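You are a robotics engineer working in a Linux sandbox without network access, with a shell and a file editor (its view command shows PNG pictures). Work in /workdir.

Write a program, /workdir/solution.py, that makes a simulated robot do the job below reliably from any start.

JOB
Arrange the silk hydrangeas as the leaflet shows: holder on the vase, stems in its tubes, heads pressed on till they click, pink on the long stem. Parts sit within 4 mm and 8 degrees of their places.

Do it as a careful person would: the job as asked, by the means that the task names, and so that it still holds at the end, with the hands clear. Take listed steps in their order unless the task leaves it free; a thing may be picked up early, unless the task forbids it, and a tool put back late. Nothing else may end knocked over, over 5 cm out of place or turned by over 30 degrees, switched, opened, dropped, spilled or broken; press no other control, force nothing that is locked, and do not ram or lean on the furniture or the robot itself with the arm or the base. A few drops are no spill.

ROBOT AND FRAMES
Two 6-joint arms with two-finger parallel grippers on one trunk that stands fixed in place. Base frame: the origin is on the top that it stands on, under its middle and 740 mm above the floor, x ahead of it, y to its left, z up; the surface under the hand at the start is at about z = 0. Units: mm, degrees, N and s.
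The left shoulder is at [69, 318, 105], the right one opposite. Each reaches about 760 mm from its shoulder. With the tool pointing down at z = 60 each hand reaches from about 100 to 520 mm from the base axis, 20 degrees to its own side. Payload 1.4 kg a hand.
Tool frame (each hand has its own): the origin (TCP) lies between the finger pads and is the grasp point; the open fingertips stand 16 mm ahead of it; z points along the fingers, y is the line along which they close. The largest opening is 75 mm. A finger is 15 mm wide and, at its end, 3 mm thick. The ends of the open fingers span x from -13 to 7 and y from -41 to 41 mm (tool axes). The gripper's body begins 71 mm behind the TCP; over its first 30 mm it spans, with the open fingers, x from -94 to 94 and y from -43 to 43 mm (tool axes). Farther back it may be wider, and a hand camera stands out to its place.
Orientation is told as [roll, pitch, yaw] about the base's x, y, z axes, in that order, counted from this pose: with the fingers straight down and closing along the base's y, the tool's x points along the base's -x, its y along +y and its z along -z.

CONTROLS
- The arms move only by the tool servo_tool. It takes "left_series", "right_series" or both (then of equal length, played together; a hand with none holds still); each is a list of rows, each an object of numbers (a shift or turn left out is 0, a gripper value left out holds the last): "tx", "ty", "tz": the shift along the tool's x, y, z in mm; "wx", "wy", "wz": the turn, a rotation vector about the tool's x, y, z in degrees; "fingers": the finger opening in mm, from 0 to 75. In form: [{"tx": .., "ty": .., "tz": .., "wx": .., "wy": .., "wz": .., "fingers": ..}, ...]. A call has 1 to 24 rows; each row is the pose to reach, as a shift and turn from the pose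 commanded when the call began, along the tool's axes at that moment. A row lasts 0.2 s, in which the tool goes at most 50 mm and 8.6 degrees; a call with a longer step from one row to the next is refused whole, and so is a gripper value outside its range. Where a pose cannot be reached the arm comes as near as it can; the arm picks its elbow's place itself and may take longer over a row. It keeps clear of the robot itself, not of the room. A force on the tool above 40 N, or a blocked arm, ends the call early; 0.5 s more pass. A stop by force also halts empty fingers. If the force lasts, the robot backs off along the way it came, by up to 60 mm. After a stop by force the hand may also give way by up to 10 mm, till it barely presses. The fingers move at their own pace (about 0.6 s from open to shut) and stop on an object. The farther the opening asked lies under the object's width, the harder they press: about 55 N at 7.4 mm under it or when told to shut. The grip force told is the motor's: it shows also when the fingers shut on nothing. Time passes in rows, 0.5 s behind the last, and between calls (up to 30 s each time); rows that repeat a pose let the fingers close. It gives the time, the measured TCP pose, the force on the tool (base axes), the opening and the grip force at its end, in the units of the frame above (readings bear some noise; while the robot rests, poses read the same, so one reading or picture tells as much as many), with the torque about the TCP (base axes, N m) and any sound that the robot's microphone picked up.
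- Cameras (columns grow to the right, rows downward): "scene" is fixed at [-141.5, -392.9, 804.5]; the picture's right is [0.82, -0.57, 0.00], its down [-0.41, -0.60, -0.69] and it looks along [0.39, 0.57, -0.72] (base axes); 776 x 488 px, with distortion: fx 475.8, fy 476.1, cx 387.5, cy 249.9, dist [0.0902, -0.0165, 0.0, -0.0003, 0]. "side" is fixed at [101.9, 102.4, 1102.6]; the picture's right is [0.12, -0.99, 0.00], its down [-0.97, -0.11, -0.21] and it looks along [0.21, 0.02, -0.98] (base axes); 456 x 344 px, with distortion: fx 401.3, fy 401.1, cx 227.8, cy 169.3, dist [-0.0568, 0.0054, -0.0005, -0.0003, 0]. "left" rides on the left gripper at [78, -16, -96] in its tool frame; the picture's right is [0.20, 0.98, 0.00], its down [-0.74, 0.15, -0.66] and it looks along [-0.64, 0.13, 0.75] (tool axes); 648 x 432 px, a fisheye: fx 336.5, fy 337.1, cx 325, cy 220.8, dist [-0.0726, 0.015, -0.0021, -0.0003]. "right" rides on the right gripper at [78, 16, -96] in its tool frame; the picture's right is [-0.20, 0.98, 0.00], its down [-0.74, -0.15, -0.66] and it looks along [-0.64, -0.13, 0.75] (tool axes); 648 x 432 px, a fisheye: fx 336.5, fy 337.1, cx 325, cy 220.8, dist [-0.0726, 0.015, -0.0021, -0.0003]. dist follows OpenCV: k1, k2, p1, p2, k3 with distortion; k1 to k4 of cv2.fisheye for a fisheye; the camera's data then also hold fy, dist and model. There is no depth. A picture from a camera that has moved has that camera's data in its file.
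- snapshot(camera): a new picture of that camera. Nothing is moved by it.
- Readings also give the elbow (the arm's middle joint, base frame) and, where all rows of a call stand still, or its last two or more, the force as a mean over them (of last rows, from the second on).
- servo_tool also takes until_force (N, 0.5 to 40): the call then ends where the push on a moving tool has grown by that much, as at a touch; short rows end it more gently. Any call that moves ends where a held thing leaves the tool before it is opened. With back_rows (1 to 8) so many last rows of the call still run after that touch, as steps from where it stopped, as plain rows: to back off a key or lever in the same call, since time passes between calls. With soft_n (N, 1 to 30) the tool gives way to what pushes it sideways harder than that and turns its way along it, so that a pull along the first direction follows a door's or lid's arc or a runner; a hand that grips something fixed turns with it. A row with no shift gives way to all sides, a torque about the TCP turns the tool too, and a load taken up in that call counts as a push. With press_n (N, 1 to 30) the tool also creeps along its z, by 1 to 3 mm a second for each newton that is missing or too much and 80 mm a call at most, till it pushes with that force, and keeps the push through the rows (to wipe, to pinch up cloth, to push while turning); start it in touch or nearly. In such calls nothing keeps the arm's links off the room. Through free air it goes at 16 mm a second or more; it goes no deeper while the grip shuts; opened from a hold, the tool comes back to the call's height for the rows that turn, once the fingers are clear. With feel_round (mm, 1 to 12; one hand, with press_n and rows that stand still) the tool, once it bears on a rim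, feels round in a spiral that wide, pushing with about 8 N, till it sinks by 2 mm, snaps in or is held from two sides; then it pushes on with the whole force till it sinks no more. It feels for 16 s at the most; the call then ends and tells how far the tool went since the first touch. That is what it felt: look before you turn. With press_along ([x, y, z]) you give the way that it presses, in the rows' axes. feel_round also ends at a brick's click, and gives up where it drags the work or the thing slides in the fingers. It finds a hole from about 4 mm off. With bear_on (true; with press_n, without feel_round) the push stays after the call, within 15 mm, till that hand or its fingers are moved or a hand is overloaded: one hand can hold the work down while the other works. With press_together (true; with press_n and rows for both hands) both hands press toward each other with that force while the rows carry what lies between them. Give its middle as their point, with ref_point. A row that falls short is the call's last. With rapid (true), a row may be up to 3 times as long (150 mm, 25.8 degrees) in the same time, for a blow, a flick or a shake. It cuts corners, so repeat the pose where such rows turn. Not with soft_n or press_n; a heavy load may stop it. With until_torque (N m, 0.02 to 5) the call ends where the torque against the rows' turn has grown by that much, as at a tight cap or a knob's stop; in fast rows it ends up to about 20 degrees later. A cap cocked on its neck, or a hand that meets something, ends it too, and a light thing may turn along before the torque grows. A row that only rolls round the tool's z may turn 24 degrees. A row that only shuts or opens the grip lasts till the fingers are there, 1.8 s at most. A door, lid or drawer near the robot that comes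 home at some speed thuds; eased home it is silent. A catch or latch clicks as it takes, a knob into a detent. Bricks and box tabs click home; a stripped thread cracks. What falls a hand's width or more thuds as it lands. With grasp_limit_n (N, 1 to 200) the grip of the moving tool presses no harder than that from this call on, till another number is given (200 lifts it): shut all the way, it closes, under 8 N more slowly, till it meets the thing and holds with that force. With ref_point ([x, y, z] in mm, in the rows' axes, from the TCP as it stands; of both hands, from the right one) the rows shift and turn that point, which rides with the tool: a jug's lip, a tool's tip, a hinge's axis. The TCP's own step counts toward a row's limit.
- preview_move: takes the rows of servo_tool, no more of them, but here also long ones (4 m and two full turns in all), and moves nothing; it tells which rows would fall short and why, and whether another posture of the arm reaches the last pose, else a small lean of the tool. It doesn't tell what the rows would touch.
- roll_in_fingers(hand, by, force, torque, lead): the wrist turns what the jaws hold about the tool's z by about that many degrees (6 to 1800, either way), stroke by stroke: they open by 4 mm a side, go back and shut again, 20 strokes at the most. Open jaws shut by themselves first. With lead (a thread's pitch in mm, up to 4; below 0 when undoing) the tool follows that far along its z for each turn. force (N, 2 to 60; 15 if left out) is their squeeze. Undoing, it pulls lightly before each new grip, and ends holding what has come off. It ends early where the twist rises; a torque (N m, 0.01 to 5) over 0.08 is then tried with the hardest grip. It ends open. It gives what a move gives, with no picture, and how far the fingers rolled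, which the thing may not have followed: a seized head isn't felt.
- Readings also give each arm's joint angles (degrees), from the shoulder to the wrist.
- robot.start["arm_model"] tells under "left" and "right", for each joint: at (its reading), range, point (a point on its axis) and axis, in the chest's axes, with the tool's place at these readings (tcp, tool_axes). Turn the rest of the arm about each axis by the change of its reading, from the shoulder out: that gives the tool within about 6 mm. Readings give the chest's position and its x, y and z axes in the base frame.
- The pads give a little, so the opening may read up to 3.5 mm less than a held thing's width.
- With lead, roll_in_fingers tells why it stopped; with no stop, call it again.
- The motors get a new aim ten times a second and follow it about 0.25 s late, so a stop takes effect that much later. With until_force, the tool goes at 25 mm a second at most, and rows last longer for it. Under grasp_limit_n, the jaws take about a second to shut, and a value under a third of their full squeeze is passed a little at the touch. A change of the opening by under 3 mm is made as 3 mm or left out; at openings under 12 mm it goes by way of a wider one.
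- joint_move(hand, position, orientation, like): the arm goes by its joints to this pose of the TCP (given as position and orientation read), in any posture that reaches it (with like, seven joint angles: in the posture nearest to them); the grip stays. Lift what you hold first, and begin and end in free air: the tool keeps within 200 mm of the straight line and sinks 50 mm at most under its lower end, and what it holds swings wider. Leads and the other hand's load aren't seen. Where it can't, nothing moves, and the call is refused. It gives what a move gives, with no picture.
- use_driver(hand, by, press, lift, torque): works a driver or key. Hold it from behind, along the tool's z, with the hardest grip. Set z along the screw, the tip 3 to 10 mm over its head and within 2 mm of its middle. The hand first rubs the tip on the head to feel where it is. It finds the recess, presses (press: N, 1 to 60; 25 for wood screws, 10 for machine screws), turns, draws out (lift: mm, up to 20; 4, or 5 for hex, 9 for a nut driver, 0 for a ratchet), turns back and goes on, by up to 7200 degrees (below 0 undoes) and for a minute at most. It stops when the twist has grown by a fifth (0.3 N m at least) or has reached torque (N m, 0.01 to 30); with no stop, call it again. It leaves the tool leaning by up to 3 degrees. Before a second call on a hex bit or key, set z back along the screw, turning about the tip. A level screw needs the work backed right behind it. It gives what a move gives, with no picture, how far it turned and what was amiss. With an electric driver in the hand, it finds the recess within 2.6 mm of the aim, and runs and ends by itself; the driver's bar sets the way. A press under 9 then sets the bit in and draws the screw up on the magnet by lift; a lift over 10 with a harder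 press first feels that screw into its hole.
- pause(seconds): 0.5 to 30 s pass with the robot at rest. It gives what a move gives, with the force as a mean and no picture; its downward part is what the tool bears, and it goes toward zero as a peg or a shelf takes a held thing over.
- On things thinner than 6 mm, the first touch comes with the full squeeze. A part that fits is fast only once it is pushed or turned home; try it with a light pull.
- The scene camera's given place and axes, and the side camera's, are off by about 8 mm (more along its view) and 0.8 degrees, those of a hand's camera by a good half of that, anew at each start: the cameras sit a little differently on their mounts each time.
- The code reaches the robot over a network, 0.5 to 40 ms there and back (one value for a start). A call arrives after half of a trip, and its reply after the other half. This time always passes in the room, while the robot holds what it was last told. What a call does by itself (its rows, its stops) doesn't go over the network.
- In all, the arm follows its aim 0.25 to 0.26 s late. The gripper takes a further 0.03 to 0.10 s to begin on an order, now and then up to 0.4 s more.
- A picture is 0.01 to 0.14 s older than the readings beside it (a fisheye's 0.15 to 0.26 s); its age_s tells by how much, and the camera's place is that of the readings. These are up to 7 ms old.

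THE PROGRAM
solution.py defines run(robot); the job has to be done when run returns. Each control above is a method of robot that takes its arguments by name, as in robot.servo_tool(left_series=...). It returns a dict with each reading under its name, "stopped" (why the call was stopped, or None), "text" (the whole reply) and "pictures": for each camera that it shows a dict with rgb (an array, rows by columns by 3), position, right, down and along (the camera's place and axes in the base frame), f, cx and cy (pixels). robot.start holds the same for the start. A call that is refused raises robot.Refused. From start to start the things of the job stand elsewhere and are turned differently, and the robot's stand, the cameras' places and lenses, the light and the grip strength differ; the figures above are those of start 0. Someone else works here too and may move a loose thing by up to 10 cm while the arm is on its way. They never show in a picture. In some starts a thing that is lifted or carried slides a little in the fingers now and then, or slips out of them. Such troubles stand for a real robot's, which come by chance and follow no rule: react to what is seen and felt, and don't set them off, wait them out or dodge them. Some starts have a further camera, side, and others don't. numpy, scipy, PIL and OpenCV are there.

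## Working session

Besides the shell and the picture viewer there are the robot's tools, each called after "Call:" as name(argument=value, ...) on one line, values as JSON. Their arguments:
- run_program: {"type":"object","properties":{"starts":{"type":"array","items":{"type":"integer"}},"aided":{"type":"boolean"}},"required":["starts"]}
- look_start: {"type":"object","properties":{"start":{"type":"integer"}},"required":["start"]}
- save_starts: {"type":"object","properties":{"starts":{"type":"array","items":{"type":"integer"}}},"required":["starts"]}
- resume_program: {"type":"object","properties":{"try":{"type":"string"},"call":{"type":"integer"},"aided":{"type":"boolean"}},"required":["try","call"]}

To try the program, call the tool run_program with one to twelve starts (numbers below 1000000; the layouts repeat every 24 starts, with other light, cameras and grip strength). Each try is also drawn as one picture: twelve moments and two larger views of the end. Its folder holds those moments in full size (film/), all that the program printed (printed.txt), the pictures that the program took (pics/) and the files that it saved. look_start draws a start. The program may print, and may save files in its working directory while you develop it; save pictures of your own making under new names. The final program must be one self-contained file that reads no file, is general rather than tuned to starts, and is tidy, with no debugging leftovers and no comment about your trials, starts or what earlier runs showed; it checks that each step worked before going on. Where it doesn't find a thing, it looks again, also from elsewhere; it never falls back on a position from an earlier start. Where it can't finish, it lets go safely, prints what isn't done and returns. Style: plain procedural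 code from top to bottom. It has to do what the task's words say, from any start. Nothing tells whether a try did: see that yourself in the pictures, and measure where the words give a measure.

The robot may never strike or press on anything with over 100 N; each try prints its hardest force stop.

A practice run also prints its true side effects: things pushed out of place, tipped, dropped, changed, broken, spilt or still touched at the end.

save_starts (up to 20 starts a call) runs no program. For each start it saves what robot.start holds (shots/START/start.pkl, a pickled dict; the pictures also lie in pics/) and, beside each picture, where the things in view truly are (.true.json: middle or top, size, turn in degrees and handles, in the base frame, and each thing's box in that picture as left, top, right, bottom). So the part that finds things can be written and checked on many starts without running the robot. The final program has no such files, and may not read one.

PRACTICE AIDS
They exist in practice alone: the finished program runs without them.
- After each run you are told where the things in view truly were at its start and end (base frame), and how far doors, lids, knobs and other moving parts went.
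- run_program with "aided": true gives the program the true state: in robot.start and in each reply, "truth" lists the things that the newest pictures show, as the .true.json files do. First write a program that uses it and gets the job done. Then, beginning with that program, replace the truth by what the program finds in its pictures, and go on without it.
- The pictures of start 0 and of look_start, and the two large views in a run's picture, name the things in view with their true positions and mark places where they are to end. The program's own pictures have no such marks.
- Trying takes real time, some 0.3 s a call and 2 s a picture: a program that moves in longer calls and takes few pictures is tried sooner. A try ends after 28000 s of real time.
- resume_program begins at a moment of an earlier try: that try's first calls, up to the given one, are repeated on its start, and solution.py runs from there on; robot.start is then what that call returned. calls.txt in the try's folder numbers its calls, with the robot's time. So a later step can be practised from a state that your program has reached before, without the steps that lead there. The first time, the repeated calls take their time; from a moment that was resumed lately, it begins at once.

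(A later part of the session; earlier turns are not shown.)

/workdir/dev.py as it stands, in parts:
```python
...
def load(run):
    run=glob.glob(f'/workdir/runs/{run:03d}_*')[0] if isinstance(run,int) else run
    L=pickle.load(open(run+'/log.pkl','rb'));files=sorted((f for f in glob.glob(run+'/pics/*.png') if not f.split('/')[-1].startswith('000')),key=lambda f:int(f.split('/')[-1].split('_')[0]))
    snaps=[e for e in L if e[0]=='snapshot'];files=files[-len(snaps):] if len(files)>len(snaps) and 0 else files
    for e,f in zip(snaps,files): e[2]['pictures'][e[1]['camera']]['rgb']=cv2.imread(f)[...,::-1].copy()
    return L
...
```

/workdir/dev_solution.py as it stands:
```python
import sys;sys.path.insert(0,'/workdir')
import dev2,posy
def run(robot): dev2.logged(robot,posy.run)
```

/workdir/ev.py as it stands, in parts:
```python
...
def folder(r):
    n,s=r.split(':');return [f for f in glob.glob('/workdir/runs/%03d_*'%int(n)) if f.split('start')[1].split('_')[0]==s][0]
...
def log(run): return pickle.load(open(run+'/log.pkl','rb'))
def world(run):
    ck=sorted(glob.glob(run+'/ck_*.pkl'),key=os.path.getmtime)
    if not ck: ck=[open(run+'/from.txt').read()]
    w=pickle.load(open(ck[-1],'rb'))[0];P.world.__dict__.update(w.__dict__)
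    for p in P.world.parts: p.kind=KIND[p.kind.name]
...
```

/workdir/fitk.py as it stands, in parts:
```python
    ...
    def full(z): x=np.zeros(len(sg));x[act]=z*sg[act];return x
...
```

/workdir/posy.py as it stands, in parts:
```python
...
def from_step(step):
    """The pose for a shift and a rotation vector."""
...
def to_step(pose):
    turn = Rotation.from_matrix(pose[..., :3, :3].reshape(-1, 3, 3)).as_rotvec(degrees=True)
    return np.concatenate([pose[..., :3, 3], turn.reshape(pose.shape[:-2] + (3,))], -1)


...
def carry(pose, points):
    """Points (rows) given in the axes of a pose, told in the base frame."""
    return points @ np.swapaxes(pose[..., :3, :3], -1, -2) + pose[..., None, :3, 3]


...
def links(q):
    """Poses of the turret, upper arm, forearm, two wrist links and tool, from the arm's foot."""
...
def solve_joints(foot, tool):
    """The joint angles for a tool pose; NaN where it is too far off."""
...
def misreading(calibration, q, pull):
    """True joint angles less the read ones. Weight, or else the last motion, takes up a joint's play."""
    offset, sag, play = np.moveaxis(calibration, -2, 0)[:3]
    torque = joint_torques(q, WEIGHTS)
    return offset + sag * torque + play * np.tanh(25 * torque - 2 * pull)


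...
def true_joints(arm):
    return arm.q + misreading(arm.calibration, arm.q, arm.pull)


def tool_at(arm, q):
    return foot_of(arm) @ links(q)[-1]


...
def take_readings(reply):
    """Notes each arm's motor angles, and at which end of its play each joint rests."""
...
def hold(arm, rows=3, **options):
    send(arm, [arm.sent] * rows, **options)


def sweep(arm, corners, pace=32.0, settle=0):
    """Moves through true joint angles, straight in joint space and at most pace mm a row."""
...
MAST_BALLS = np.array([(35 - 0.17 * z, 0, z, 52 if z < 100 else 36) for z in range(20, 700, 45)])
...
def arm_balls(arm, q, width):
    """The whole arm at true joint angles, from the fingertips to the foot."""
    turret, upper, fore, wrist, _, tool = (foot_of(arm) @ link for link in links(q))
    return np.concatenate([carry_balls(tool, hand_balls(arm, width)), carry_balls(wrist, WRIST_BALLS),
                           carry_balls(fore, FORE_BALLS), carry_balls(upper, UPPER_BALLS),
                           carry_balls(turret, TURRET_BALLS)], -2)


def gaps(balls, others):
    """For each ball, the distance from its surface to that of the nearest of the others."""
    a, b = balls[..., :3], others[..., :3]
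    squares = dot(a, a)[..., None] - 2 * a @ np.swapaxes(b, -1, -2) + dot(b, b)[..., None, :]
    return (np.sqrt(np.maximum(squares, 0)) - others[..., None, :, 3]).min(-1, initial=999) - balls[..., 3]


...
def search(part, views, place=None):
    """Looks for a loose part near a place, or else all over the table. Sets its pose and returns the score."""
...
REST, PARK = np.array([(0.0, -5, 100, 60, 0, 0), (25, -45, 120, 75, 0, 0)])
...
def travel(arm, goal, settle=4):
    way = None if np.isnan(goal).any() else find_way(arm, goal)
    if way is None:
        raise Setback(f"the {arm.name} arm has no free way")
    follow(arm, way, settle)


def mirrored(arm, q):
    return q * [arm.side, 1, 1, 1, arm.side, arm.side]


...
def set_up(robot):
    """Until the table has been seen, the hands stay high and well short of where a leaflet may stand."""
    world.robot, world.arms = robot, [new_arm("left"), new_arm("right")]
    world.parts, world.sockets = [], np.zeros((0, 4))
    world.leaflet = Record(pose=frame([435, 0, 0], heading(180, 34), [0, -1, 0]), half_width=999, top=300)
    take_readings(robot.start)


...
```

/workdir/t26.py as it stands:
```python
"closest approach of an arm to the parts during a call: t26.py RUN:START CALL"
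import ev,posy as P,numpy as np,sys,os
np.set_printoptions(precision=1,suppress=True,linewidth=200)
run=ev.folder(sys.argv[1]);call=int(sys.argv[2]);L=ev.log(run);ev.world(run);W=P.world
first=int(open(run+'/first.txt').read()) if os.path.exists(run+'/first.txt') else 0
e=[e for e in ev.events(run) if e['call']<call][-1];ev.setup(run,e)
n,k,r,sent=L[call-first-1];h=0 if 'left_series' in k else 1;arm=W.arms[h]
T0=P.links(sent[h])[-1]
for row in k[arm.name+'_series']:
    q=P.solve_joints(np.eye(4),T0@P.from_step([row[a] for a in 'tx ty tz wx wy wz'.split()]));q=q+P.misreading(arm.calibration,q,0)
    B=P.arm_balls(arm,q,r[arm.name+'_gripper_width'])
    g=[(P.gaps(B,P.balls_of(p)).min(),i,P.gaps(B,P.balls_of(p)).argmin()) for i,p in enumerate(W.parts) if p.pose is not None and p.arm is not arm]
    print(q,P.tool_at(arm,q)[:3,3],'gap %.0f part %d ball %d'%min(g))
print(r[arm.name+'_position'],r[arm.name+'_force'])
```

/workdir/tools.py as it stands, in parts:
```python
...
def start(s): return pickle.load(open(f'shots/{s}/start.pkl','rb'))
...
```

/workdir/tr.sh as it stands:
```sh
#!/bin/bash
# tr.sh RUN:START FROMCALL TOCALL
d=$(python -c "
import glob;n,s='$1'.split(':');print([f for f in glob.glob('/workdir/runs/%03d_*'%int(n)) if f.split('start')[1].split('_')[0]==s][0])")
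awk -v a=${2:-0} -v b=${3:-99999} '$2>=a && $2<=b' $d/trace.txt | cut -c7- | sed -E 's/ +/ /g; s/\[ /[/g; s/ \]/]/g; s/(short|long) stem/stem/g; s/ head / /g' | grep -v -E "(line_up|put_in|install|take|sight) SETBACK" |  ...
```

```bash
cd /workdir; cat ev.py | head -60; cat > t28.py <<'E'
"calls that fell short: what was asked, what was reached, nearest balls"
import ev,posy as P,numpy as np,sys,os
np.set_printoptions(precision=1,suppress=True,linewidth=200)
def name(i,n):
    for k,c in (('fing',2*len(P.FINGER_BALLS)),('palm',len(P.PALM_BALLS)),('brk',4),('cam',1),('wrist',3),('fore',5),('upper',5),('turret',2)):
        if i<c: return k+str(i)
        i-=c
for spec in sys.argv[1:]:
  run=ev.folder(spec);L=ev.log(run);ev.world(run);W=P.world;shown=0
  for i,(n,k,r,s) in enumerate(L):
    if n!='servo_tool': continue
    P.take_readings(r)
    if 'out of reach' not in r['text']: continue
    h=0 if 'left_series' in k else 1;arm=W.arms[h];o=W.arms[1-h]
    if shown==0: print(r['text'][:500])
    shown+=1
    T0=P.links(s[h])[-1];row=k[arm.name+'_series'][-1]
    want=P.solve_joints(np.eye(4),T0@P.from_step([row[a] for a in 'tx ty tz wx wy wz'.split()]))
    out=[]
    for q in (want,arm.q):
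        A=P.arm_balls(arm,q+P.misreading(arm.calibration,q,0),arm.width);B=P.arm_balls(o,P.true_joints(o),o.width)
        g=P.gaps(A,B);g2=P.gaps(B,A);m=P.gaps(A,P.MAST_BALLS)
        out.append('%s %.0f %s-%s mast %.0f %s'%(q,g.min(),name(g.argmin(),0),name(g2.argmin(),0),m[:-7].min(),name(m[:-7].argmin(),0)))
    print(spec,i+1,arm.name,len(k[arm.name+'_series']),' | '.join(out),'other',o.q)
E
python t28.py 22:3 22:4 22:5 22:13 22:18
```

```text
"views of logged events:  ev.py RUN CALL[,CALL] [half] "
import os;os.environ['OMP_NUM_THREADS']='1'
import sys,pickle,glob,numpy as np,cv2,dev,tools,posy as P
KIND={k.name:k for k in (P.VASE,P.HOLDER,P.LONG_STEM,P.SHORT_STEM,P.PINK_HEAD,P.WHITE_HEAD)}
def folder(r):
    n,s=r.split(':');return [f for f in glob.glob('/workdir/runs/%03d_*'%int(n)) if f.split('start')[1].split('_')[0]==s][0]
def events(run): return pickle.load(open(run+'/events.pkl','rb'))
def log(run): return pickle.load(open(run+'/log.pkl','rb'))
def world(run):
    ck=sorted(glob.glob(run+'/ck_*.pkl'),key=os.path.getmtime)
    if not ck: ck=[open(run+'/from.txt').read()]
    w=pickle.load(open(ck[-1],'rb'))[0];P.world.__dict__.update(w.__dict__)
    for p in P.world.parts: p.kind=KIND[p.kind.name]
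_files={}
def image(run,number,arm):
    if run not in _files:
        L=log(run);first=int(open(run+'/first.txt').read()) if os.path.exists(run+'/first.txt') else 0
        calls=[first+i+1 for i,e in enumerate(L) if e[0]=='snapshot']
        F=sorted((f for f in glob.glob(run+'/pics/*.png') if not f.split('/')[-1].startswith('000')),key=lambda f:int(f.split('/')[-1].split('_')[0]))
        _files[run]=dict(zip(calls,F[-len(calls):] if first else F))
    return tools.rd(_files[run][number]) if number in _files[run] else np.zeros((432,648,3),np.uint8)
def view(run,v):
    arm=P.world.arms[v['arm']=='right'];V=P.Record(**v);V.arm=arm;V.rgb=image(run,v['number'],v['arm']);P.develop(V);V.camera=v['camera'];V.states=v['states'];return V
def setup(run,e):
    "the world's parts as after the event; returns parts and views"
    V=[view(run,v) for v in e['views']]
    for p,k,T in zip(P.world.parts,e['kinds'],V[-1].poses): p.kind,p.pose,p.arm=KIND[k],T,None
    for i,p in enumerate(P.world.parts):
        if e.get('held') and e['held'][i]: p.arm=P.world.arms[e['held'][i]=='right'];p.pose=np.linalg.inv(V[-1].states[p.arm.name].tool)@p.pose
    return [P.world.parts[i] for i in e['parts']],V
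def find(run,call,name=None): return [e for e in events(run) if e['call']==call and name in (None,e['name'])][-1]
def survey(run,calibrated=True):
    "the first 34 views of a run, with the arms calibrated (cached)"
    L=log(run)
    if L[0][0]=='start': L=L[1:]
    R=P.Record(start=next(e[2] for e in L if 'left_position' in e[2]));P.set_up(R);V=[]
    F=sorted((f for f in glob.glob(run+'/pics/*.png') if not f.split('/')[-1].startswith('000')),key=lambda f:int(f.split('/')[-1].split('_')[0]))
    for i,(n,k,r,sent) in enumerate(L):
        if n=='snapshot':
            r['pictures'][k['camera']]['rgb']=tools.rd(F[len(V)]);R.snapshot=lambda camera:r
            V.append(P.snapshot(P.world.arms[k['camera']=='right']));V[-1].number=i+1;V[-1].arm.sample=V[-1]
            if len(V)==34: break
        elif 'left_position' in r: P.take_readings(r)
    if not os.path.exists(run+'/cal2.pkl'):
        spots=P.calibrate(V);pickle.dump(([a.calibration for a in P.world.arms],spots),open(run+'/cal2.pkl','wb'))
    c,spots=pickle.load(open(run+'/cal2.pkl','rb'))
    for a,k in zip(P.world.arms,c): a.calibration=k
    for v in V: P.develop(v)
    return V,spots
if __name__=='__main__':
    half=float(sys.argv[1]);balls='b' in sys.argv[2];ims=[];cols=int(sys.argv[2][-1])
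    for spec in sys.argv[3:]:
        r,calls=spec.split('@');run=folder(r);world(run)
        for c in calls.split(','):
            parts,V=setup(run,find(run,int(c)))
            for v in V[-3:]:
                T=P.pose_of(parts[0],v);X=T[:3,3] if len(parts)>1 else P.carry(T,parts[0].kind.core[None,:3])[0]
                im=dev.overlay(v,parts,X,half,360,balls=balls,edges='n' not in sys.argv[2]);cv2.putText(im,'%s v%d%s %.0f'%(r,v.number,v.arm.name[0],np.linalg.norm(v.camera[:3,3]-X)),(4,14),0,.5,(255,255,255),1);ims.append(im)
    tools.mosaic(ims,cols,'tmp/a.png')
t: 1010.9
left_position: [176.6, 356.4, 178.3]
left_orientation: [0.9, -28.1, 23.8]
left_force: [-0.5, 1.3, -2.8]
left_ft_torque: [-0.11, 0.02, 0.0]
left_gripper_width: 0.0
left_grasp_force: 10.9
left_joint angles: [-25.0, -45.1, 0.0, 120.6, 76.4, 90.3, -1.1]
left_elbow: [-90.9, 228.9, 291.0]
right_position: [151.2, 256.9, 80.4]
right_orientation: [58.5, -40.2, -11.7]
right_force: [-0.2, -7.2, -0.3]
right_ft_torque: [0.12, 0.04, 0.05]
right_gripper_width: 0.0
right_grasp_force: 0.1
right_joint a
22:3 528 right 24 [ 86.6  30.1 104.5 -15.5  32.   55.3] 27 palm8-upper1 mast 12 fore4 | [ 84.5  27.7 107.4 -18.8  25.3  57.2] 31 fing26-upper0 mast 20 fore4 other [ 25.  -45.1 120.6  76.4  -0.3   1.1]
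22:3 547 right 23 [ 86.2  26.9 109.2 -20.6  29.3  44.5] 38 fing20-turret1 mast 9 fore4 | [ 83.2  25.9 106.5 -21.3  20.9  45.1] 33 fing20-upper0 mast 27 fore4 other [ 24.4 -44.9 120.5  76.5  -0.9   0.6]
22:3 570 right 15 [ 87.2  29.4 106.8 -19.1  33.1  52.7] 29 fing26-turret1 mast 7 fore4 | [ 84.4  25.1 103.6 -10.7  38.4  41.4] 46 cam0-turret1 mast 23 fore4 other [ 24.7 -44.8 120.4  76.6  -0.8   0.9]
22:3 594 right 5 [ 85.3  30.8 105.3 -16.7  27.4  46. ] 20 fing26-turret1 mast 17 fore3 | [ 85.4  29.7 108.2 -17.5  25.5  47. ] 22 fing26-turret1 mast 14 fore4 other [ 24.3 -44.7 118.8  75.3  -0.7   1.7]
22:3 619 right 24 [ 86.4  28.9 106.6 -17.1  29.9  51.7] 30 fing20-turret1 mast 11 fore4 | [ 85.1  26.1 105.  -16.2  31.7  44.3] 38 cam0-turret1 mast 18 fore4 other [ 23.7 -45.  119.   74.9  -0.6   1.5]
22:3 637 right 16 [ 85.8  28.3 107.  -18.2  28.3  47.1] 34 fing20-turret1 mast 14 fore4 | [ 83.1  24.8 111.4 -19.5  25.2  50.3] 54 cam0-turret1 mast 25 fore4 other [ 24.9 -44.9 120.3  75.8  -0.4   1. ]
22:3 657 right 24 [ 86.5  29.3 106.4 -18.1  30.9  50.7] 31 fing26-turret1 mast 11 fore4 | [ 84.6  26.9 100.9 -11.4  25.5  36.5] 32 palm8-upper1 mast 25 fore3 other [ 24.2 -44.7 120.2  75.2  -1.5   0.7]
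22:3 679 right 6 [ 86.3  29.4 102.7  -9.9  31.2  61.8] 26 palm8-upper1 mast 14 fore4 | [ 85.8  28.8 102.5  -9.3  30.   61.4] 28 palm8-upper1 mast 17 fore4 other [ 24.5 -45.  120.3  76.5  -0.8   0.9]
22:3 699 right 17 [ 86.5  29.7 106.  -18.1  31.2  51.3] 29 fing26-turret1 mast 11 fore4 | [ 84.6  27.  106.5 -15.1  25.5  37.7] 44 fing26-upper0 mast 20 fore4 other [ 23.5 -44.6 118.8  75.2  -2.2   1.3]
t: 881.8
left_position: [180.6, 359.1, 183.0]
left_orientation: [2.5, -29.6, 18.3]
left_force: [0.1, -0.2, -1.5]
left_ft_torque: [0.01, -0.07, -0.04]
left_gripper_width: 0.0
left_grasp_force: 12.6
left_joint angles: [-25.2, -45.1, 0.0, 120.0, 75.5, 89.0, -6.0]
left_elbow: [-91.0, 229.0, 291.2]
right_position: [167.6, 312.6, 67.3]
right_orientation: [-47.9, -25.9, -169.5]
right_force: [-2.4, -13.5, -0.4]
right_ft_torque: [0.18, 0.05, 0.24]
right_gripper_width: 26.1
right_grasp_force: 0.9
right_jo
22:4 447 right 5 [ 75.2  50.7  63.6  23.8 -33.5 -89.5] -14 fing29-upper0 mast 59 fore0 | [ 74.3  47.3  66.   25.  -36.2 -90.4] 4 fing29-upper0 mast 69 fore0 other [ 25.3 -45.1 120.   75.5   1.    6.1]
22:4 482 right 5 [ 75.3  47.2  69.   20.3 -32.5 -88. ] -8 fing29-upper0 mast 65 fore0 | [ 74.4  46.2  68.   22.6 -33.3 -87.7] 6 fing29-upper0 mast 70 fore0 other [ 24.9 -45.4 120.3  76.7  -0.1   4.8]
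22:4 526 right 4 [ 74.8  50.8  59.   31.2 -33.1 -93.7] -4 fing29-upper0 mast 60 fore0 | [ 74.3  49.3  61.   30.8 -34.2 -94.1] 2 fing29-upper0 mast 65 fore0 other [ 25.7 -45.5 120.1  75.8   1.1   5.5]
22:4 567 right 5 [ 74.7  46.4  69.   20.8 -36.4 -89.2] 0 fing29-upper0 mast 68 fore0 | [ 74.5  46.   68.3  23.1 -36.7 -89.3] 5 fing29-upper0 mast 70 fore0 other [ 25.  -45.2 118.9  75.4   0.1   5. ]
22:4 609 right 5 [ 75.2  45.4  70.8  19.4 -32.  -83.2] -0 fing29-upper0 mast 68 fore0 | [ 74.   45.7  71.   17.1 -35.9 -86. ] 8 fing28-upper0 mast 72 fore0 other [ 25.5 -45.6 120.2  75.5   1.    5.6]
22:4 650 right 3 [ 74.2  51.1  57.5  32.8 -35.3 -94.2] 2 fing29-upper0 mast 62 fore0 | [ 74.4  51.   57.   33.8 -35.8 -94.7] 3 fing29-upper0 mast 62 fore0 other [ 26.2 -45.3 118.7  75.8   1.3   6.4]
22:4 690 right 5 [ 75.3  45.2  72.3  15.3 -32.9 -84.7] 0 fing29-upper0 mast 68 fore0 | [ 74.6  44.   74.8  15.5 -33.  -84.4] 3 fing29-upper0 mast 72 fore0 other [ 25.8 -45.5 120.2  75.5   1.2   5.2]
22:4 728 right 5 [ 74.9  47.   67.5  23.  -36.6 -90.3] -1 fing29-upper0 mast 67 fore0 | [ 74.8  45.4  68.5  23.2 -35.2 -90.5] 6 fing29-upper0 mast 69 fore0 other [ 25.  -45.5 119.5  75.4   0.7   5.4]
t: 1151.2
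left_position: [201.1, 353.8, 194.1]
left_orientation: [-4.5, -33.6, 27.5]
left_force: [1.1, -1.0, 2.0]
left_ft_torque: [-0.04, 0.1, 0.06]
left_gripper_width: 0.0
left_grasp_force: 0.1
left_joint angles: [-24.9, -44.6, 0.0, 118.7, 72.2, 87.0, 2.2]
left_elbow: [-90.1, 229.9, 293.0]
right_position: [164.7, 296.3, 99.8]
right_orientation: [-38.3, -34.9, 147.3]
right_force: [-1.0, -5.7, 0.3]
right_ft_torque: [0.02, 0.12, 0.04]
right_gripper_width: 26.0
right_grasp_force: 0.1
right_joint an
22:5 644 right 5 [ 80.7  42.   69.9  17.5 -11.  -50.1] -23 fing28-upper1 mast 44 fore2 | [ 80.5  39.8  70.4  20.6  -9.7 -49.9] -16 fing28-upper1 mast 46 fore2 other [ 24.9 -44.6 118.7  72.2   3.   -2.2]
22:5 677 right 6 [ 86.7  40.8  71.9  15.8   8.3 -44. ] -43 palm2-upper1 mast 16 fore2 | [ 82.8  37.9  74.8  12.6   1.8 -43.3] -11 palm2-upper1 mast 35 fore2 other [ 25.3 -45.1 118.9  72.5   3.9  -2.5]
22:5 697 right 10 [ 85.7  42.2  68.2  20.2   5.9 -44.9] -40 palm2-upper1 mast 20 fore2 | [ 82.8  40.5  68.   23.9   4.2 -48.6] -14 palm2-upper1 mast 35 fore2 other [ 24.9 -45.1 120.1  71.    3.7  -2.3]
22:5 718 right 3 [ 80.3  41.6  69.7  18.4 -10.8 -50.9] -18 fing28-upper1 mast 46 fore2 | [ 80.3  40.8  69.7  15.6  -9.4 -50.5] -11 fing28-upper1 mast 47 fore2 other [ 24.6 -44.9 118.8  72.3   2.8  -2.4]
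22:5 746 right 21 [ 82.6  40.9  68.8  20.8  -4.  -49. ] -20 palm2-upper1 mast 36 fore2 | [ 82.6  40.4  67.9  19.9  -4.2 -48. ] -12 palm2-upper1 mast 36 fore2 other [ 24.8 -45.4 120.2  72.7   2.8  -1.6]
22:5 767 right 24 [ 83.   41.2  69.   19.1  -1.8 -44.5] -22 palm2-upper1 mast 34 fore2 | [ 81.3  43.1  67.9  17.3  -4.6 -39. ] -15 palm2-upper1 mast 40 fore2 other [ 25.6 -44.8 118.8  72.2   3.4  -1.9]
22:5 786 right 24 [ 86.5  41.   70.3  18.4   8.  -43.9] -39 palm2-upper1 mast 16 fore2 | [ 82.3  35.4  70.7  10.    3.7 -28.4] -15 palm2-cam0 mast 40 fore2 other [ 24.7 -46.  119.5  73.2   2.5   0.4]
22:5 805 right 13 [ 86.6  39.8  71.9  15.7   5.4 -44.6] -33 palm2-upper1 mast 16 fore2 | [ 85.4  32.8  82.9  13.7  11.2 -37.3] -9 fing28-upper1 mast 21 fore3 other [ 22.9 -45.4 120.4  70.9   1.6  -4.1]
22:5 826 right 21 [ 81.4  40.6  70.   20.   -7.3 -49.6] -14 palm2-upper1 mast 42 fore2 | [ 81.   39.9  70.6  19.4  -6.3 -48.1] -8 palm2-upper1 mast 44 fore2 other [ 24.8 -45.3 120.4  70.9   3.5  -3. ]
t: 536.6
left_position: [362.7, -127.7, 193.0]
left_orientation: [9.6, -58.8, -26.7]
left_force: [-0.4, 2.3, 1.6]
left_ft_torque: [0.12, 0.1, -0.07]
left_gripper_width: 0.0
left_grasp_force: 2.8
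left_joint angles: [65.1, 25.8, 0.0, 72.7, 34.1, 130.9, 25.2]
left_elbow: [117.1, 178.0, 343.0]
left hand out of reach, approached as far as the arm can: row 18 (row 18: the arm would meet the other arm; short by 8.0 mm and 6.0 degrees)
right_position: [417.8, -157.7, 127.2]
right_orientation: [36.2, -2.
22:13 261 left 23 [-67.8  28.   75.9  30.5 -50.8 -34.5] 32 wrist2-fore0 mast 122 fore2 | [-65.1  25.7  72.7  34.1 -40.9 -25.2] 51 fing1-fing26 mast 137 fore2 other [  7.7  35.1  64.8  81.9 -36.2  -7.7]
t: 500.7
left_position: [240.1, -28.7, 355.7]
left_orientation: [-37.9, -75.4, 12.5]
left_force: [1.1, -2.0, 4.4]
left_ft_torque: [0.14, -0.03, 0.06]
left_gripper_width: 0.0
left_grasp_force: 43.4
left_joint angles: [80.0, -14.5, 0.0, 96.2, 27.1, 142.2, 24.2]
left_elbow: [52.1, 345.0, 361.0]
left hand out of reach, approached as far as the arm can: row 13 (row 13: the arm would meet the other arm; short by 11.0 mm and 3.0 degrees)
right_position: [311.0, -27.3, 151.3]
right_orientation: [-6.6, -
22:18 209 left 24 [-55.3 -31.1 110.2  21.6 -27.6 -40.5] 58 fing2-wrist2 mast 124 cam0 | [-80.  -14.5  96.2  27.  -52.2 -24.2] 31 fing1-fore4 mast 57 wrist1 other [ 46.1  11.8  85.4  66.7 -15.5 -59.2]
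```

```bash
cd /workdir; python - <<'E'
import ev,re
for spec in ['22:3','22:4','22:5','22:13','22:18']:
    L=ev.log(ev.folder(spec))
    for i,(n,k,r,s) in enumerate(L):
        if 'out of reach' in r['text']: print(spec,i+1,[l[l.index('row'):][:230] for l in r['text'].split('\n') if 'out of reach' in l])
E
python t26.py 22:13 261 | head -30; ./tr.sh 22:13 240 275
```

```text
22:3 528 ["row 20 (row 20: the arm would meet the robot's body; short by 4.0 mm and 5.0 degrees)"]
22:3 547 ["row 18 (row 18: the arm would meet the robot's body; short by 10.0 mm and 3.0 degrees)"]
22:3 570 ["row 8 (row 8: the arm would meet the robot's body; short by 9.0 mm and 1.0 degrees)"]
22:3 594 ["row 4 (row 4: the arm would meet the robot's body; short by 4.0 mm and 1.0 degrees)"]
22:3 619 ["row 19 (row 19: the arm would meet the robot's body; short by 16.0 mm and 3.0 degrees)"]
22:3 637 ["row 11 (row 11: the arm would meet the robot's body; short by 12.0 mm and 1.0 degrees)"]
22:3 657 ["row 20 (row 20: the arm would meet the robot's body; short by 10.0 mm and 5.0 degrees)"]
22:3 679 ["row 2 (row 2: the arm would meet the robot's body; short by 7.0 mm and 0.0 degrees)"]
22:3 699 ["row 11 (row 11: the arm would meet the robot's body; short by 8.0 mm and 6.0 degrees)"]
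22:4 447 ['row 4 (row 4: the arm would meet the other arm; short by 4.0 mm and 0.0 degrees)']
22:4 482 ['row 2 (row 2: the arm would meet the other arm; short by 4.0 mm and 0.0 degrees)']
22:4 526 ['row 3 (row 3: the arm would meet the other arm; short by 7.0 mm and 1.0 degrees)']
22:4 567 ['row 4 (row 4: the arm would meet the other arm; short by 4.0 mm and 1.0 degrees)']
22:4 609 ['row 5 (row 5: the arm would meet the other arm; short by 3.0 mm and 3.0 degrees)']
22:4 650 ['row 2 (row 2: the arm would meet the other arm; short by 3.0 mm and 1.0 degrees)']
22:4 690 ['row 3 (row 3: the arm would meet the other arm; short by 4.0 mm and 0.0 degrees)']
22:4 728 ['row 4 (row 4: the arm would meet the other arm; short by 6.0 mm and 1.0 degrees)']
22:5 644 ['row 3 (row 3: the arm would meet the other arm; short by 5.0 mm and 1.0 degrees)']
22:5 677 ['row 1 (row 1: the arm would meet the other arm; short by 12.0 mm and 2.0 degrees)']
22:5 697 ['row 5 (row 5: the arm would meet the other arm; short by 16.0 mm and 0.0 degrees)']
22:5 718 ['row 1 (row 1: the arm would meet the other arm; short by 7.0 mm and 2.0 degrees)']
22:5 746 ['row 17 (row 17: the arm would meet the other arm; short by 6.0 mm and 1.0 degrees)']
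22:5 767 ['row 24 (row 24: the arm would meet the other arm; short by 5.0 mm and 6.0 degrees)']
22:5 786 ['row 20 (row 20: the arm would meet the other arm; short by 7.0 mm and 4.0 degrees)']
22:5 805 ['row 5 (row 5: the arm would meet the other arm; short by 8.0 mm and 3.0 degrees)']
22:5 826 ['row 17 (row 17: the arm would meet the other arm; short by 6.0 mm and 2.0 degrees)']
22:13 261 ['row 18 (row 18: the arm would meet the other arm; short by 8.0 mm and 6.0 degrees)']
22:18 209 ['row 13 (row 13: the arm would meet the other arm; short by 11.0 mm and 3.0 degrees)']
[-44.9  33.1  54.5  61.   28.5  40.6] [376.4 -90.2 179.9] gap 43 part 1 ball 3
[-46.   31.8  55.2  59.5  25.1  37. ] [375.7 -92.3 186.9] gap 49 part 1 ball 3
[-47.4  30.2  56.   57.6  20.8  32.6] [374.7 -94.9 196.5] gap 58 part 1 ball 3
[-49.   28.3  56.9  55.5  15.9  27.4] [373.4 -97.9 208.4] gap 69 part 1 ball 3
[-50.6  26.5  57.8  53.3  11.   22.3] [ 371.6 -100.9  221.3] gap 81 part 5 ball 60
[-51.9  24.9  58.6  51.4   6.8  17.8] [ 369.7 -103.4  233.4] gap 81 part 5 ball 60
[-53.1  23.5  59.3  49.9   3.4  14.2] [ 367.9 -105.3  243.6] gap 81 part 5 ball 60
[-54.   22.5  59.8  48.7   0.6  11.3] [ 366.2 -106.7  252.2] gap 81 part 5 ball 60
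[-54.8  22.9  60.8  47.6  -2.6   8.2] [ 366.9 -108.9  244.8] gap 81 part 5 ball 60
[-55.8  23.3  62.   46.3  -6.2   4.8] [ 367.5 -111.3  236.6] gap 81 part 5 ball 60
[-57.   23.8  63.4  44.9 -10.5   0.8] [ 367.9 -114.   227.3] gap 81 part 5 ball 60
[-58.3  24.4  65.1  43.1 -15.6  -4. ] [ 368.1 -116.8  216.9] gap 79 part 1 ball 3
[-59.8  25.1  66.9  41.2 -21.3  -9.3] [ 367.7 -119.7  206. ] gap 69 part 1 ball 3
[-61.4  25.8  68.8  39.2 -27.1 -14.7] [ 366.9 -122.4  195.6] gap 59 part 1 ball 2
[-62.9  26.5  70.7  37.3 -32.8 -20. ] [ 365.6 -124.6  186.4] gap 51 part 1 ball 2
[-64.3  27.1  72.3  35.6 -37.9 -24.8] [ 364.1 -126.3  178.8] gap 44 part 1 ball 2
[-65.4  27.6  73.8  34.1 -42.2 -28.8] [ 362.5 -127.5  173. ] gap 39 part 1 ball 2
[-66.4  28.   74.9  32.9 -45.9 -32.2] [ 360.9 -128.3  168.5] gap 35 part 1 ball 2
[-67.2  28.4  76.   31.8 -49.1 -35.3] [ 359.3 -128.8  164.9] gap 32 part 1 ball 2
[-67.2  28.4  76.   31.8 -49.1 -35.3] [ 359.3 -128.8  164.9] gap 32 part 1 ball 2
[-67.2  28.4  76.   31.8 -49.1 -35.3] [ 359.3 -128.8  164.9] gap 32 part 1 ball 2
[-67.2  28.4  76.   31.8 -49.1 -35.3] [ 359.3 -128.8  164.9] gap 32 part 1 ball 2
[-67.2  28.4  76.   31.8 -49.1 -35.3] [ 359.3 -128.8  164.9] gap 32 part 1 ball 2
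[362.7, -127.7, 193.0] [-0.4, 2.3, 1.6]
 248 creep left 3 0.90 -> [0. 0.5 1. 0.5 0.8 1.5] F [2. -1.6 2.4] 
 248 draw_back left 26
 249 hold left width 26.2
 255 creep left 15 3 -> [-0.3 -0.1 1.1 -0.5 0. -0.] F [3.3 -3.3 1.5] 
 257 misfit <stem 6> -> [0.5 9. 1. 1.5] 
 257 sight <stem 6>
 258 hold left width 0.0
 261 !! None | 
 263 locate_vase
 267 confirm <holder 1> [v265l v267l] 8 -> True (fit 0.65 cov 0.94) => [373.8 -91.6 79.8] az 34 tilt 0.5 moved [-0.2 -0.3 -0.5 -0.8 -0.4 -0.5] 
 267 locate <stem 6>
 271 confirm <stem 6> [v269r v271l] -> True (fit 0.87 cov 0.97) => [386.5 -91.1 95.1] az 4 tilt 21.3 moved [-1.1 -0.6 -8.2 -1.9 2.8 2.] 
 271 misfit <stem 6> -> [1. 1.3 3.9 4.2] 
 271 sight <stem 6>
 275 confirm <stem 6> [v273r v275l] 4 -> True (fit 0.90 cov 0.97) => [386.6 -91.9 95.3] az 4 tilt 21.3 moved [-0. -0.8 0.2 -0. -0. -1.7] 
 275 confirm <holder 1> [v273r v275l] 4 -> True (fit 0.67 cov 0.91) => [373.9 -92.4 80.6] az 34 tilt 0.8 moved [0.1 -0.8 0.8 -0.2 0.3 0.4] 
 275 measure [<stem 6> <holder 1>] [v273r v275l] 1.50 [386.6 -92. 95.] az 4 tilt 21.2 moved [0.1 -0. -0.3 0.1 -0.1 -0.] fit 0.88 ; [373.9 -92.4 80.7] az 34 tilt 0.8 moved [-0. -0. 0.1 0. -0. 0.] fit 0.68 
 275 misfit <stem 6> -> [0.8 0.4 3.6 2.2] 
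 275 checkpoint 5
 275 install <stem 5> <holder 1> .
```

```bash
cd /workdir; cat > solution.py <<'E'
import sys;sys.path.insert(0,'/workdir')
import os;os.environ['OMP_NUM_THREADS']='1';os.environ['OPENBLAS_NUM_THREADS']='1'
import pickle,re,numpy as np,posy as P
from posy import *
def run(robot):
    set_up(robot);L,R=world.arms;rng=np.random.default_rng(int(abs(L.q[0])*100));out=[]
    for arm in world.arms:
        sweep(arm,[np.r_[arm.q[0],REST[1:]]]);hold(arm,1,fingers=0);travel(arm,REST)
    def probe(target,n):
        k=0
        while k<n:
            q=rng.uniform([-140,-60,25,-85,-80,-115],[10,90,170,85,80,115],(300,6))
            g=gaps(arm_balls(L,q,0),target)[:,:-2].min(1);T=tool_at(L,q)
            for goal in q[(g<-15)&(g>-50)&(T[:,2,3]>0)][:n-k]:
                path=np.linspace(L.sent,goal,400);B=arm_balls(L,path,0)
                g=np.minimum(gaps(B,MAST_BALLS).min(1),gaps(B,arm_balls(R,R.q,R.width)).min(1))
                a=np.argmax(g<70);b=np.argmax(g<-14)
                if a<5: continue
                rows=path[np.r_[np.linspace(0,a,6)[1:],np.linspace(a,b,20)[1:]].astype(int)]
                steps=to_step(inv(links(L.sent)[-1])@links(rows)[-1])
                try: r=robot.preview_move(left_series=[dict(zip(("tx","ty","tz","wx","wy","wz"),s.tolist())) for s in steps])
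                except robot.Refused as e: print(e);k+=1;continue
                out.append((rows,R.q.copy(),R.sent.copy(),r['text'],L.width,R.width));k+=1
    probe(MAST_BALLS,150)
    for q in [REST,PARK,(-30,10,80,70,30,60),(-35,-20,100,20,-40,-60),(-10,20,60,40,50,100),(60,0,90,80,0,0)]:
        travel(R,mirrored(R,np.array(q,float)));probe(arm_balls(R,R.q,0),110)
    pickle.dump(out,open('probe.pkl','wb'))
    for o in out[:3]+out[-3:]: print(o[3][:600])
E
```

```text
(no output)
```

Call:
run_program(starts=[0,1], aided=true)

```text
start 0: the program ran to its end; ended at 83 s after 826 calls; force stops 0; side effects: none; picture: runs/023_start0/film.png
truly, at the start (base frame, mm): posy vase middle [410.0, 173.0, 40.0], turned -176.0 degrees; stem holder middle [199.0, -215.0, 31.0], turned -128.0 degrees; long flower stem middle [356.0, 425.0, 38.0], turned -86.0 degrees; short flower stem middle [238.0, 459.0, 25.0], turned -97.0 degrees; short flower stem middle [234.0, 376.0, 20.0], turned -145.0 degrees; hydrangea head middle [281.0, -180.0, 56.0], turned -74.0 degrees; hydrangea head middle [361.0, -27.0, 56.0], turned -74.0 degrees; hydrangea head middle [396.0, -147.0, 56.0], turned -74.0 degrees; parts board middle [335.0, 507.0, 17.0], turned -74.0 degrees; parts board middle [320.0, -101.0, 15.0], turned -74.0 degrees
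truly, at the end (base frame, mm): posy vase middle [410.0, 173.0, 40.0], turned -176.0 degrees; stem holder middle [199.0, -215.0, 31.0], turned -128.0 degrees; long flower stem middle [356.0, 425.0, 38.0], turned -86.0 degrees; short flower stem middle [238.0, 459.0, 25.0], turned -97.0 degrees; short flower stem middle [234.0, 376.0, 20.0], turned -145.0 degrees; hydrangea head middle [281.0, -180.0, 56.0], turned -74.0 degrees; hydrangea head middle [361.0, -27.0, 56.0], turned -74.0 degrees; hydrangea head middle [396.0, -147.0, 56.0], turned -74.0 degrees; parts board middle [335.0, 507.0, 17.0], turned -74.0 degrees; leaflet middle [628.0, 200.0, 133.0], turned -89.0 degrees; parts board middle [320.0, -101.0, 15.0], turned -74.0 degrees
every row is in reach
every row is in reach
every row is in reach
left hand would fall short: row 19, 20, 21, 22, 23, 24 (row 19: the arm would meet the other arm; short by 8.0 mm and 1.0 degrees; no clear posture reaches the last pose from here; it does with the tool turned by [-7.0, 0.0, 13.0] degrees about the base axes)
left hand would fall short: row 12, 13, 14, 15, 16, 17, 18, 19, 20, 21, 22, 23, 24 (row 12: the arm would meet the robot's body; short by 11.0 mm and 1.0 degrees; no clear posture reaches the last pose from here)
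left hand would fall short: row 23, 24 (row 23: the arm would meet the other arm; short by 4.0 mm and 1.0 degrees; no clear posture reaches the last pose from here; it does with the tool turned by [-12.0, 2.0, -8.0] degrees about the base axes)

start 1: the program ran to its end; ended at 75 s after 826 calls; force stops 0; side effects: none; picture: runs/023_start1/film.png
truly, at the start (base frame, mm): posy vase middle [403.0, -61.0, 40.0], turned 131.0 degrees; stem holder middle [253.0, -298.0, 35.0], turned -168.0 degrees; long flower stem middle [552.0, 337.0, 31.0], turned 45.0 degrees; short flower stem middle [280.0, 257.0, 27.0], turned -171.0 degrees; short flower stem middle [169.0, 211.0, 19.0], turned 110.0 degrees; hydrangea head middle [282.0, -396.0, 56.0], turned -100.0 degrees; hydrangea head middle [423.0, -294.0, 56.0], turned -100.0 degrees; hydrangea head middle [401.0, -417.0, 56.0], turned -100.0 degrees; parts board middle [345.0, 265.0, 17.0], turned -90.0 degrees; parts board middle [353.0, -343.0, 15.0], turned -100.0 degrees; leaflet middle [626.0, -28.0, 133.0], turned -92.0 degrees
truly, at the end (base frame, mm): posy vase middle [403.0, -61.0, 40.0], turned 131.0 degrees; stem holder middle [253.0, -298.0, 35.0], turned -168.0 degrees; long flower stem middle [552.0, 337.0, 31.0], turned 45.0 degrees; short flower stem middle [280.0, 257.0, 27.0], turned -171.0 degrees; short flower stem middle [169.0, 211.0, 19.0], turned 110.0 degrees; hydrangea head middle [282.0, -396.0, 56.0], turned -100.0 degrees; hydrangea head middle [423.0, -294.0, 56.0], turned -100.0 degrees; hydrangea head middle [401.0, -417.0, 56.0], turned -100.0 degrees; parts board middle [345.0, 265.0, 17.0], turned -90.0 degrees; parts board middle [353.0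, -343.0, 15.0], turned -100.0 degrees; leaflet middle [626.0, -28.0, 133.0], turned -92.0 degrees
every row is in reach
every row is in reach
every row is in reach
left hand would fall short: row 24 (row 24: the arm would meet the other arm; short by 10.0 mm and 1.0 degrees; no clear posture reaches the last pose from here; it does with the tool turned by [7.0, 11.0, -7.0] degrees about the base axes)
left hand would fall short: row 23, 24 (row 23: the arm would meet the other arm; short by 7.0 mm and 1.0 degrees; no clear posture reaches the last pose from here)
left hand would fall short: row 22, 23, 24 (row 22: the arm would meet the robot's body; short by 9.0 mm and 1.0 degrees; no clear posture reaches the last pose from here)
```

```bash
cd /workdir; cp dev_solution.py solution.py; cat > t29.py <<'E'
import pickle,re,numpy as np,posy as P,tools
from posy import *
np.set_printoptions(precision=0,suppress=True,linewidth=220)
R=Record(start=tools.start(0));set_up(R);L,Rr=world.arms
D=[]
for s in (0,1): D+=pickle.load(open(f'runs/023_start{s}/probe.pkl','rb'))
ok=[];hit=[]
for rows,qr,sr,text,*_ in D:
    m=re.search(r'\(row (\d+): ([^;]*)',text)
    if not m: ok+=[(q,qr) for q in rows[4:]];continue
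    k=int(m[1])-1
    if 'meet' not in m[2] or k<5: continue
    ok+=[(q,qr) for q in rows[4:k]];hit.append((rows[k-1],rows[k],qr,'body' in m[2]))
print(len(ok),len(hit),sum(h[3] for h in hit))
def pts(arm,q):
    t,u,f,w,p,T=(arm.home@l for l in links(q))
    o=lambda M,v=(0,0,0):carry(M,np.array([v],float))[...,0,:]
    return np.stack([o(t,(0,0,-100)),o(u),o(f),o(w),o(p),o(T)],-2)
def segd(A,B):
    s=np.linspace(0,1,25)[:,None]
    a=A[:,:-1,None]+(A[:,1:,None]-A[:,:-1,None])*s;b=B[:,:-1,None]+(B[:,1:,None]-B[:,:-1,None])*s
    return norm(a[:,:,None,:,None]-b[:,None,:,None],axis=-1).min((3,4))
if __name__=='__main__':
  H=[h for h in hit if not h[3]];q=np.array([(h[0]+h[1])/2 for h in H]);qr=np.array([h[2] for h in H])
  d=segd(pts(L,q),pts(Rr,qr)).reshape(len(q),-1);k=d.argmin(1)
  for j in np.unique(k): print('FUFWH'[j//5],j//5,j%5,(k==j).sum(),np.percentile(d[k==j,j],[0,10,25,50,75,90,100]))
  A=arm_balls(L,q,0);B=arm_balls(Rr,qr,0);g=gaps(A,B);print('ball gaps',np.percentile(g.min(1),[0,10,25,50,75,90,97,100]))
  H=[h for h in hit if h[3]];q=np.array([(h[0]+h[1])/2 for h in H]);A=arm_balls(L,q,0);g=gaps(A,MAST_BALLS);print('mast',np.percentile(g.min(1),[0,10,25,50,75,90,97,100]))
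  X=pts(L,q);s=np.linspace(0,1,25)[:,None];a=(X[:,:-1,None]+(X[:,1:,None]-X[:,:-1,None])*s).reshape(len(q),-1,3);j=gaps(np.insert(a,3,0,-1),MAST_BALLS).argmin(1);near=a[np.arange(len(q)),j]
  import cv2
  im=np.full((800,1200,3),255,np.uint8)
  for p,jj in zip(near,j):
      c=[(0,0,0),(0,160,0),(255,0,0),(0,200,255),(0,0,255)][jj//25]
      cv2.circle(im,(int(300+p[0]),int(750-p[2])),2,c,-1);cv2.circle(im,(int(900-2*p[1]),int(400-2*p[0])),2,c,-1)
  for b in MAST_BALLS: cv2.circle(im,(int(300+b[0]),int(750-b[2])),int(b[3]),(180,180,180));cv2.circle(im,(int(900-2*b[1]),int(400-2*b[0])),int(2*b[3]),(200,200,200))
  cv2.imwrite('tmp/a.png',im)
E
python t29.py
```

```text
28512 968 74
F 2 4 8 [ 65.  69.  82.  94. 131. 175. 175.]
W 3 0 8 [ 85.  85.  91.  98. 113. 118. 127.]
W 3 1 55 [ 63.  74.  82.  97. 117. 127. 135.]
W 3 2 12 [ 91. 102. 108. 126. 135. 152. 164.]
W 3 3 3 [116. 118. 122. 127. 137. 143. 147.]
W 3 4 61 [ 61.  93. 107. 122. 140. 164. 198.]
H 4 0 57 [ 51.  57.  63.  73.  94. 120. 175.]
H 4 1 276 [ 35.  50.  57.  82. 112. 129. 214.]
H 4 2 130 [ 14.  40.  54.  82. 107. 122. 163.]
H 4 3 60 [ 41.  55.  66.  91. 115. 142. 208.]
H 4 4 224 [ 20.  53.  78. 101. 123. 143. 196.]
ball gaps [-14. -11.  -7.  -2.   4.  11.  26.  45.]
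mast [-13.   1.  16.  40.  62.  76.  81.  96.]
```

View /workdir/tmp/a.png

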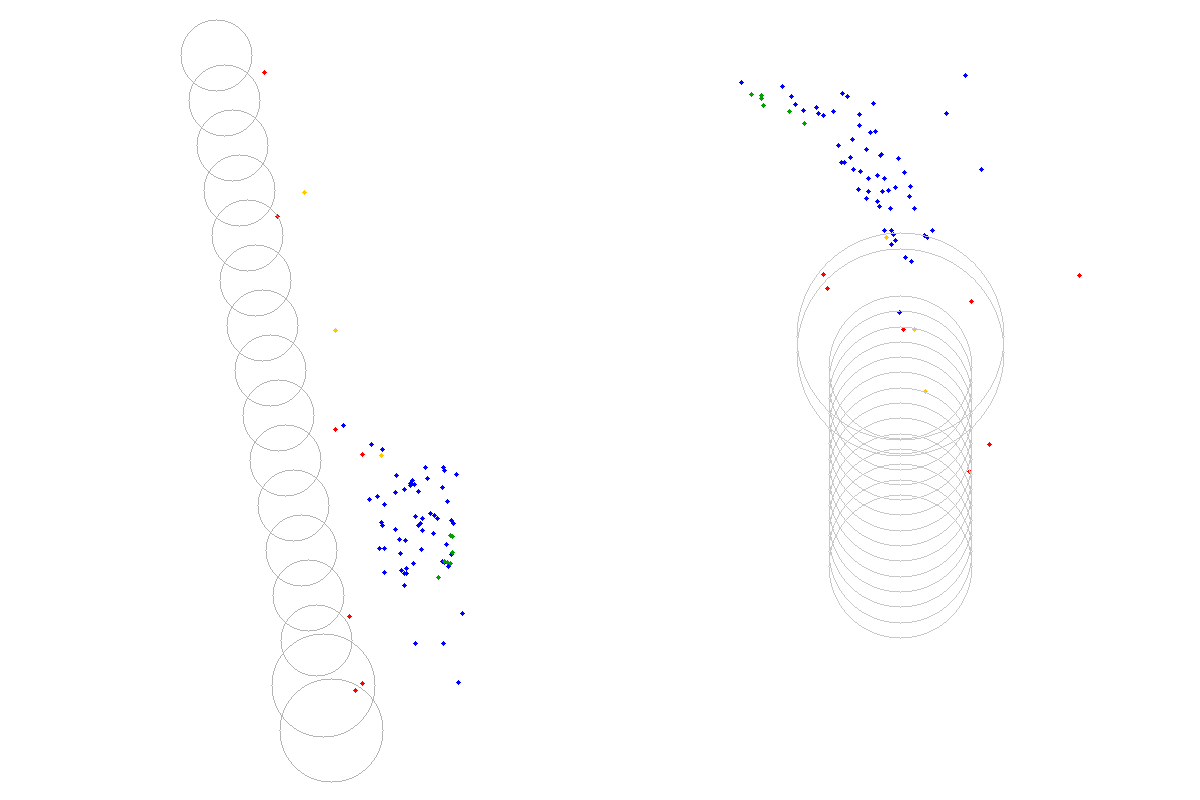

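```bash
cd /workdir; cat > t30.py <<'E'
from t29 import *
from t28 import name
import collections
q=np.array([(h[0]+h[1])/2 for h in hit]);qr=np.array([h[2] for h in hit]);body=np.array([h[3] for h in hit])
A=arm_balls(L,q,0);B=arm_balls(Rr,qr,0);g=gaps(A,B);g2=gaps(B,A);m=gaps(A,MAST_BALLS);own=gaps(A[:,:-15],A[:,-7:])
C=collections.defaultdict(list)
for i in range(len(q)):
    k=np.argmin([g[i].min(),m[i].min(),own[i].min()])
    key=[name(g[i].argmin(),0)+'-'+name(g2[i].argmin(),0),name(m[i].argmin(),0)+'-mast',name(own[i].argmin(),0)+'-own'][k]
    key=re.sub(r'(fing|palm|brk)\d+',r'\1',key)
    C[(body[i],key)].append(min(g[i].min(),m[i].min(),own[i].min()))
for k in sorted(C):
    if max(C[k])>12 : print(k,len(C[k]),np.percentile(C[k],[0,50,90,100]))
E
python t30.py
```

```text
28512 968 74
(np.False_, 'cam0-fore0') 15 [-9.6  1.1 27.  41.3]
(np.False_, 'cam0-fore1') 1 [22.3 22.3 22.3 22.3]
(np.False_, 'cam0-fore2') 2 [-2.3 15.8 30.2 33.9]
(np.False_, 'cam0-mast') 1 [15.4 15.4 15.4 15.4]
(np.False_, 'fing-cam0') 4 [-12.    7.1  21.4  22.5]
(np.False_, 'fing-fing') 2 [-2.7 10.4 20.8 23.4]
(np.False_, 'fing-fore0') 32 [-8.1  9.1 31.2 40. ]
(np.False_, 'fing-fore1') 2 [36.6 40.  42.7 43.4]
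(np.False_, 'fing-fore2') 10 [-3.5  5.9 11.6 13.3]
(np.False_, 'fing-fore3') 24 [-9.6 -1.8  3.  28.2]
(np.False_, 'fing-fore4') 16 [-5.5  2.6 11.7 21.4]
(np.False_, 'fing-turret1') 11 [-2.8 10.1 13.5 31.2]
(np.False_, 'fing-upper0') 34 [-4.   5.3 13.4 35.3]
(np.False_, 'fing-upper1') 50 [-10.1  -0.7   4.5  13.1]
(np.False_, 'fing-upper2') 29 [-12.8  -5.9   1.5  17.6]
(np.False_, 'fing-upper3') 22 [-10.6  -2.7  23.   31.5]
(np.False_, 'fing-wrist0') 17 [ 1.9  6.3 10.3 13.7]
(np.False_, 'palm-fing') 18 [-12.6  -5.9   5.6  17.3]
(np.False_, 'palm-fore0') 27 [-9.3  4.4 28.7 33.6]
(np.False_, 'palm-fore1') 1 [35.8 35.8 35.8 35.8]
(np.False_, 'palm-palm') 16 [-12.7  -5.6   7.3  18.2]
(np.False_, 'palm-upper0') 15 [-8.6  1.4 10.6 13.1]
(np.False_, 'wrist0-fing') 4 [12.2 12.9 15.6 16.6]
(np.False_, 'wrist0-mast') 5 [-10.9  -2.   15.   24. ]
(np.False_, 'wrist0-palm') 7 [12.2 13.6 15.9 16.2]
(np.False_, 'wrist1-palm') 9 [-5.   0.6 10.9 17.2]
(np.False_, 'wrist1-upper0') 3 [ 4.3 12.6 16.5 17.4]
(np.False_, 'wrist2-fore0') 14 [-2.   4.1 15.9 18.2]
(np.False_, 'wrist2-fore2') 6 [-2.9 14.3 30.  32.1]
(np.True_, 'cam0-turret0') 6 [-12.9  15.9  31.7  38.7]
(np.True_, 'cam0-turret1') 12 [-9.   4.9 20.  33.5]
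(np.True_, 'fing-mast') 6 [-13.1  -1.3  17.7  22.9]
(np.True_, 'fing-turret0') 7 [-10.5  -2.4  33.7  54.7]
(np.True_, 'fing-turret1') 12 [-11.   -1.4  27.2  53.7]
(np.True_, 'fing-upper0') 3 [ 6.8  8.6 12.7 13.7]
(np.True_, 'fing-upper1') 2 [ 2.9  7.8 11.6 12.6]
(np.True_, 'palm-turret1') 1 [52.4 52.4 52.4 52.4]
(np.True_, 'palm-upper1') 3 [-7.6  0.6 10.  12.4]
(np.True_, 'wrist2-palm') 1 [27.4 27.4 27.4 27.4]
(np.True_, 'wrist2-upper1') 3 [ 7.1 10.1 11.9 12.4]
```

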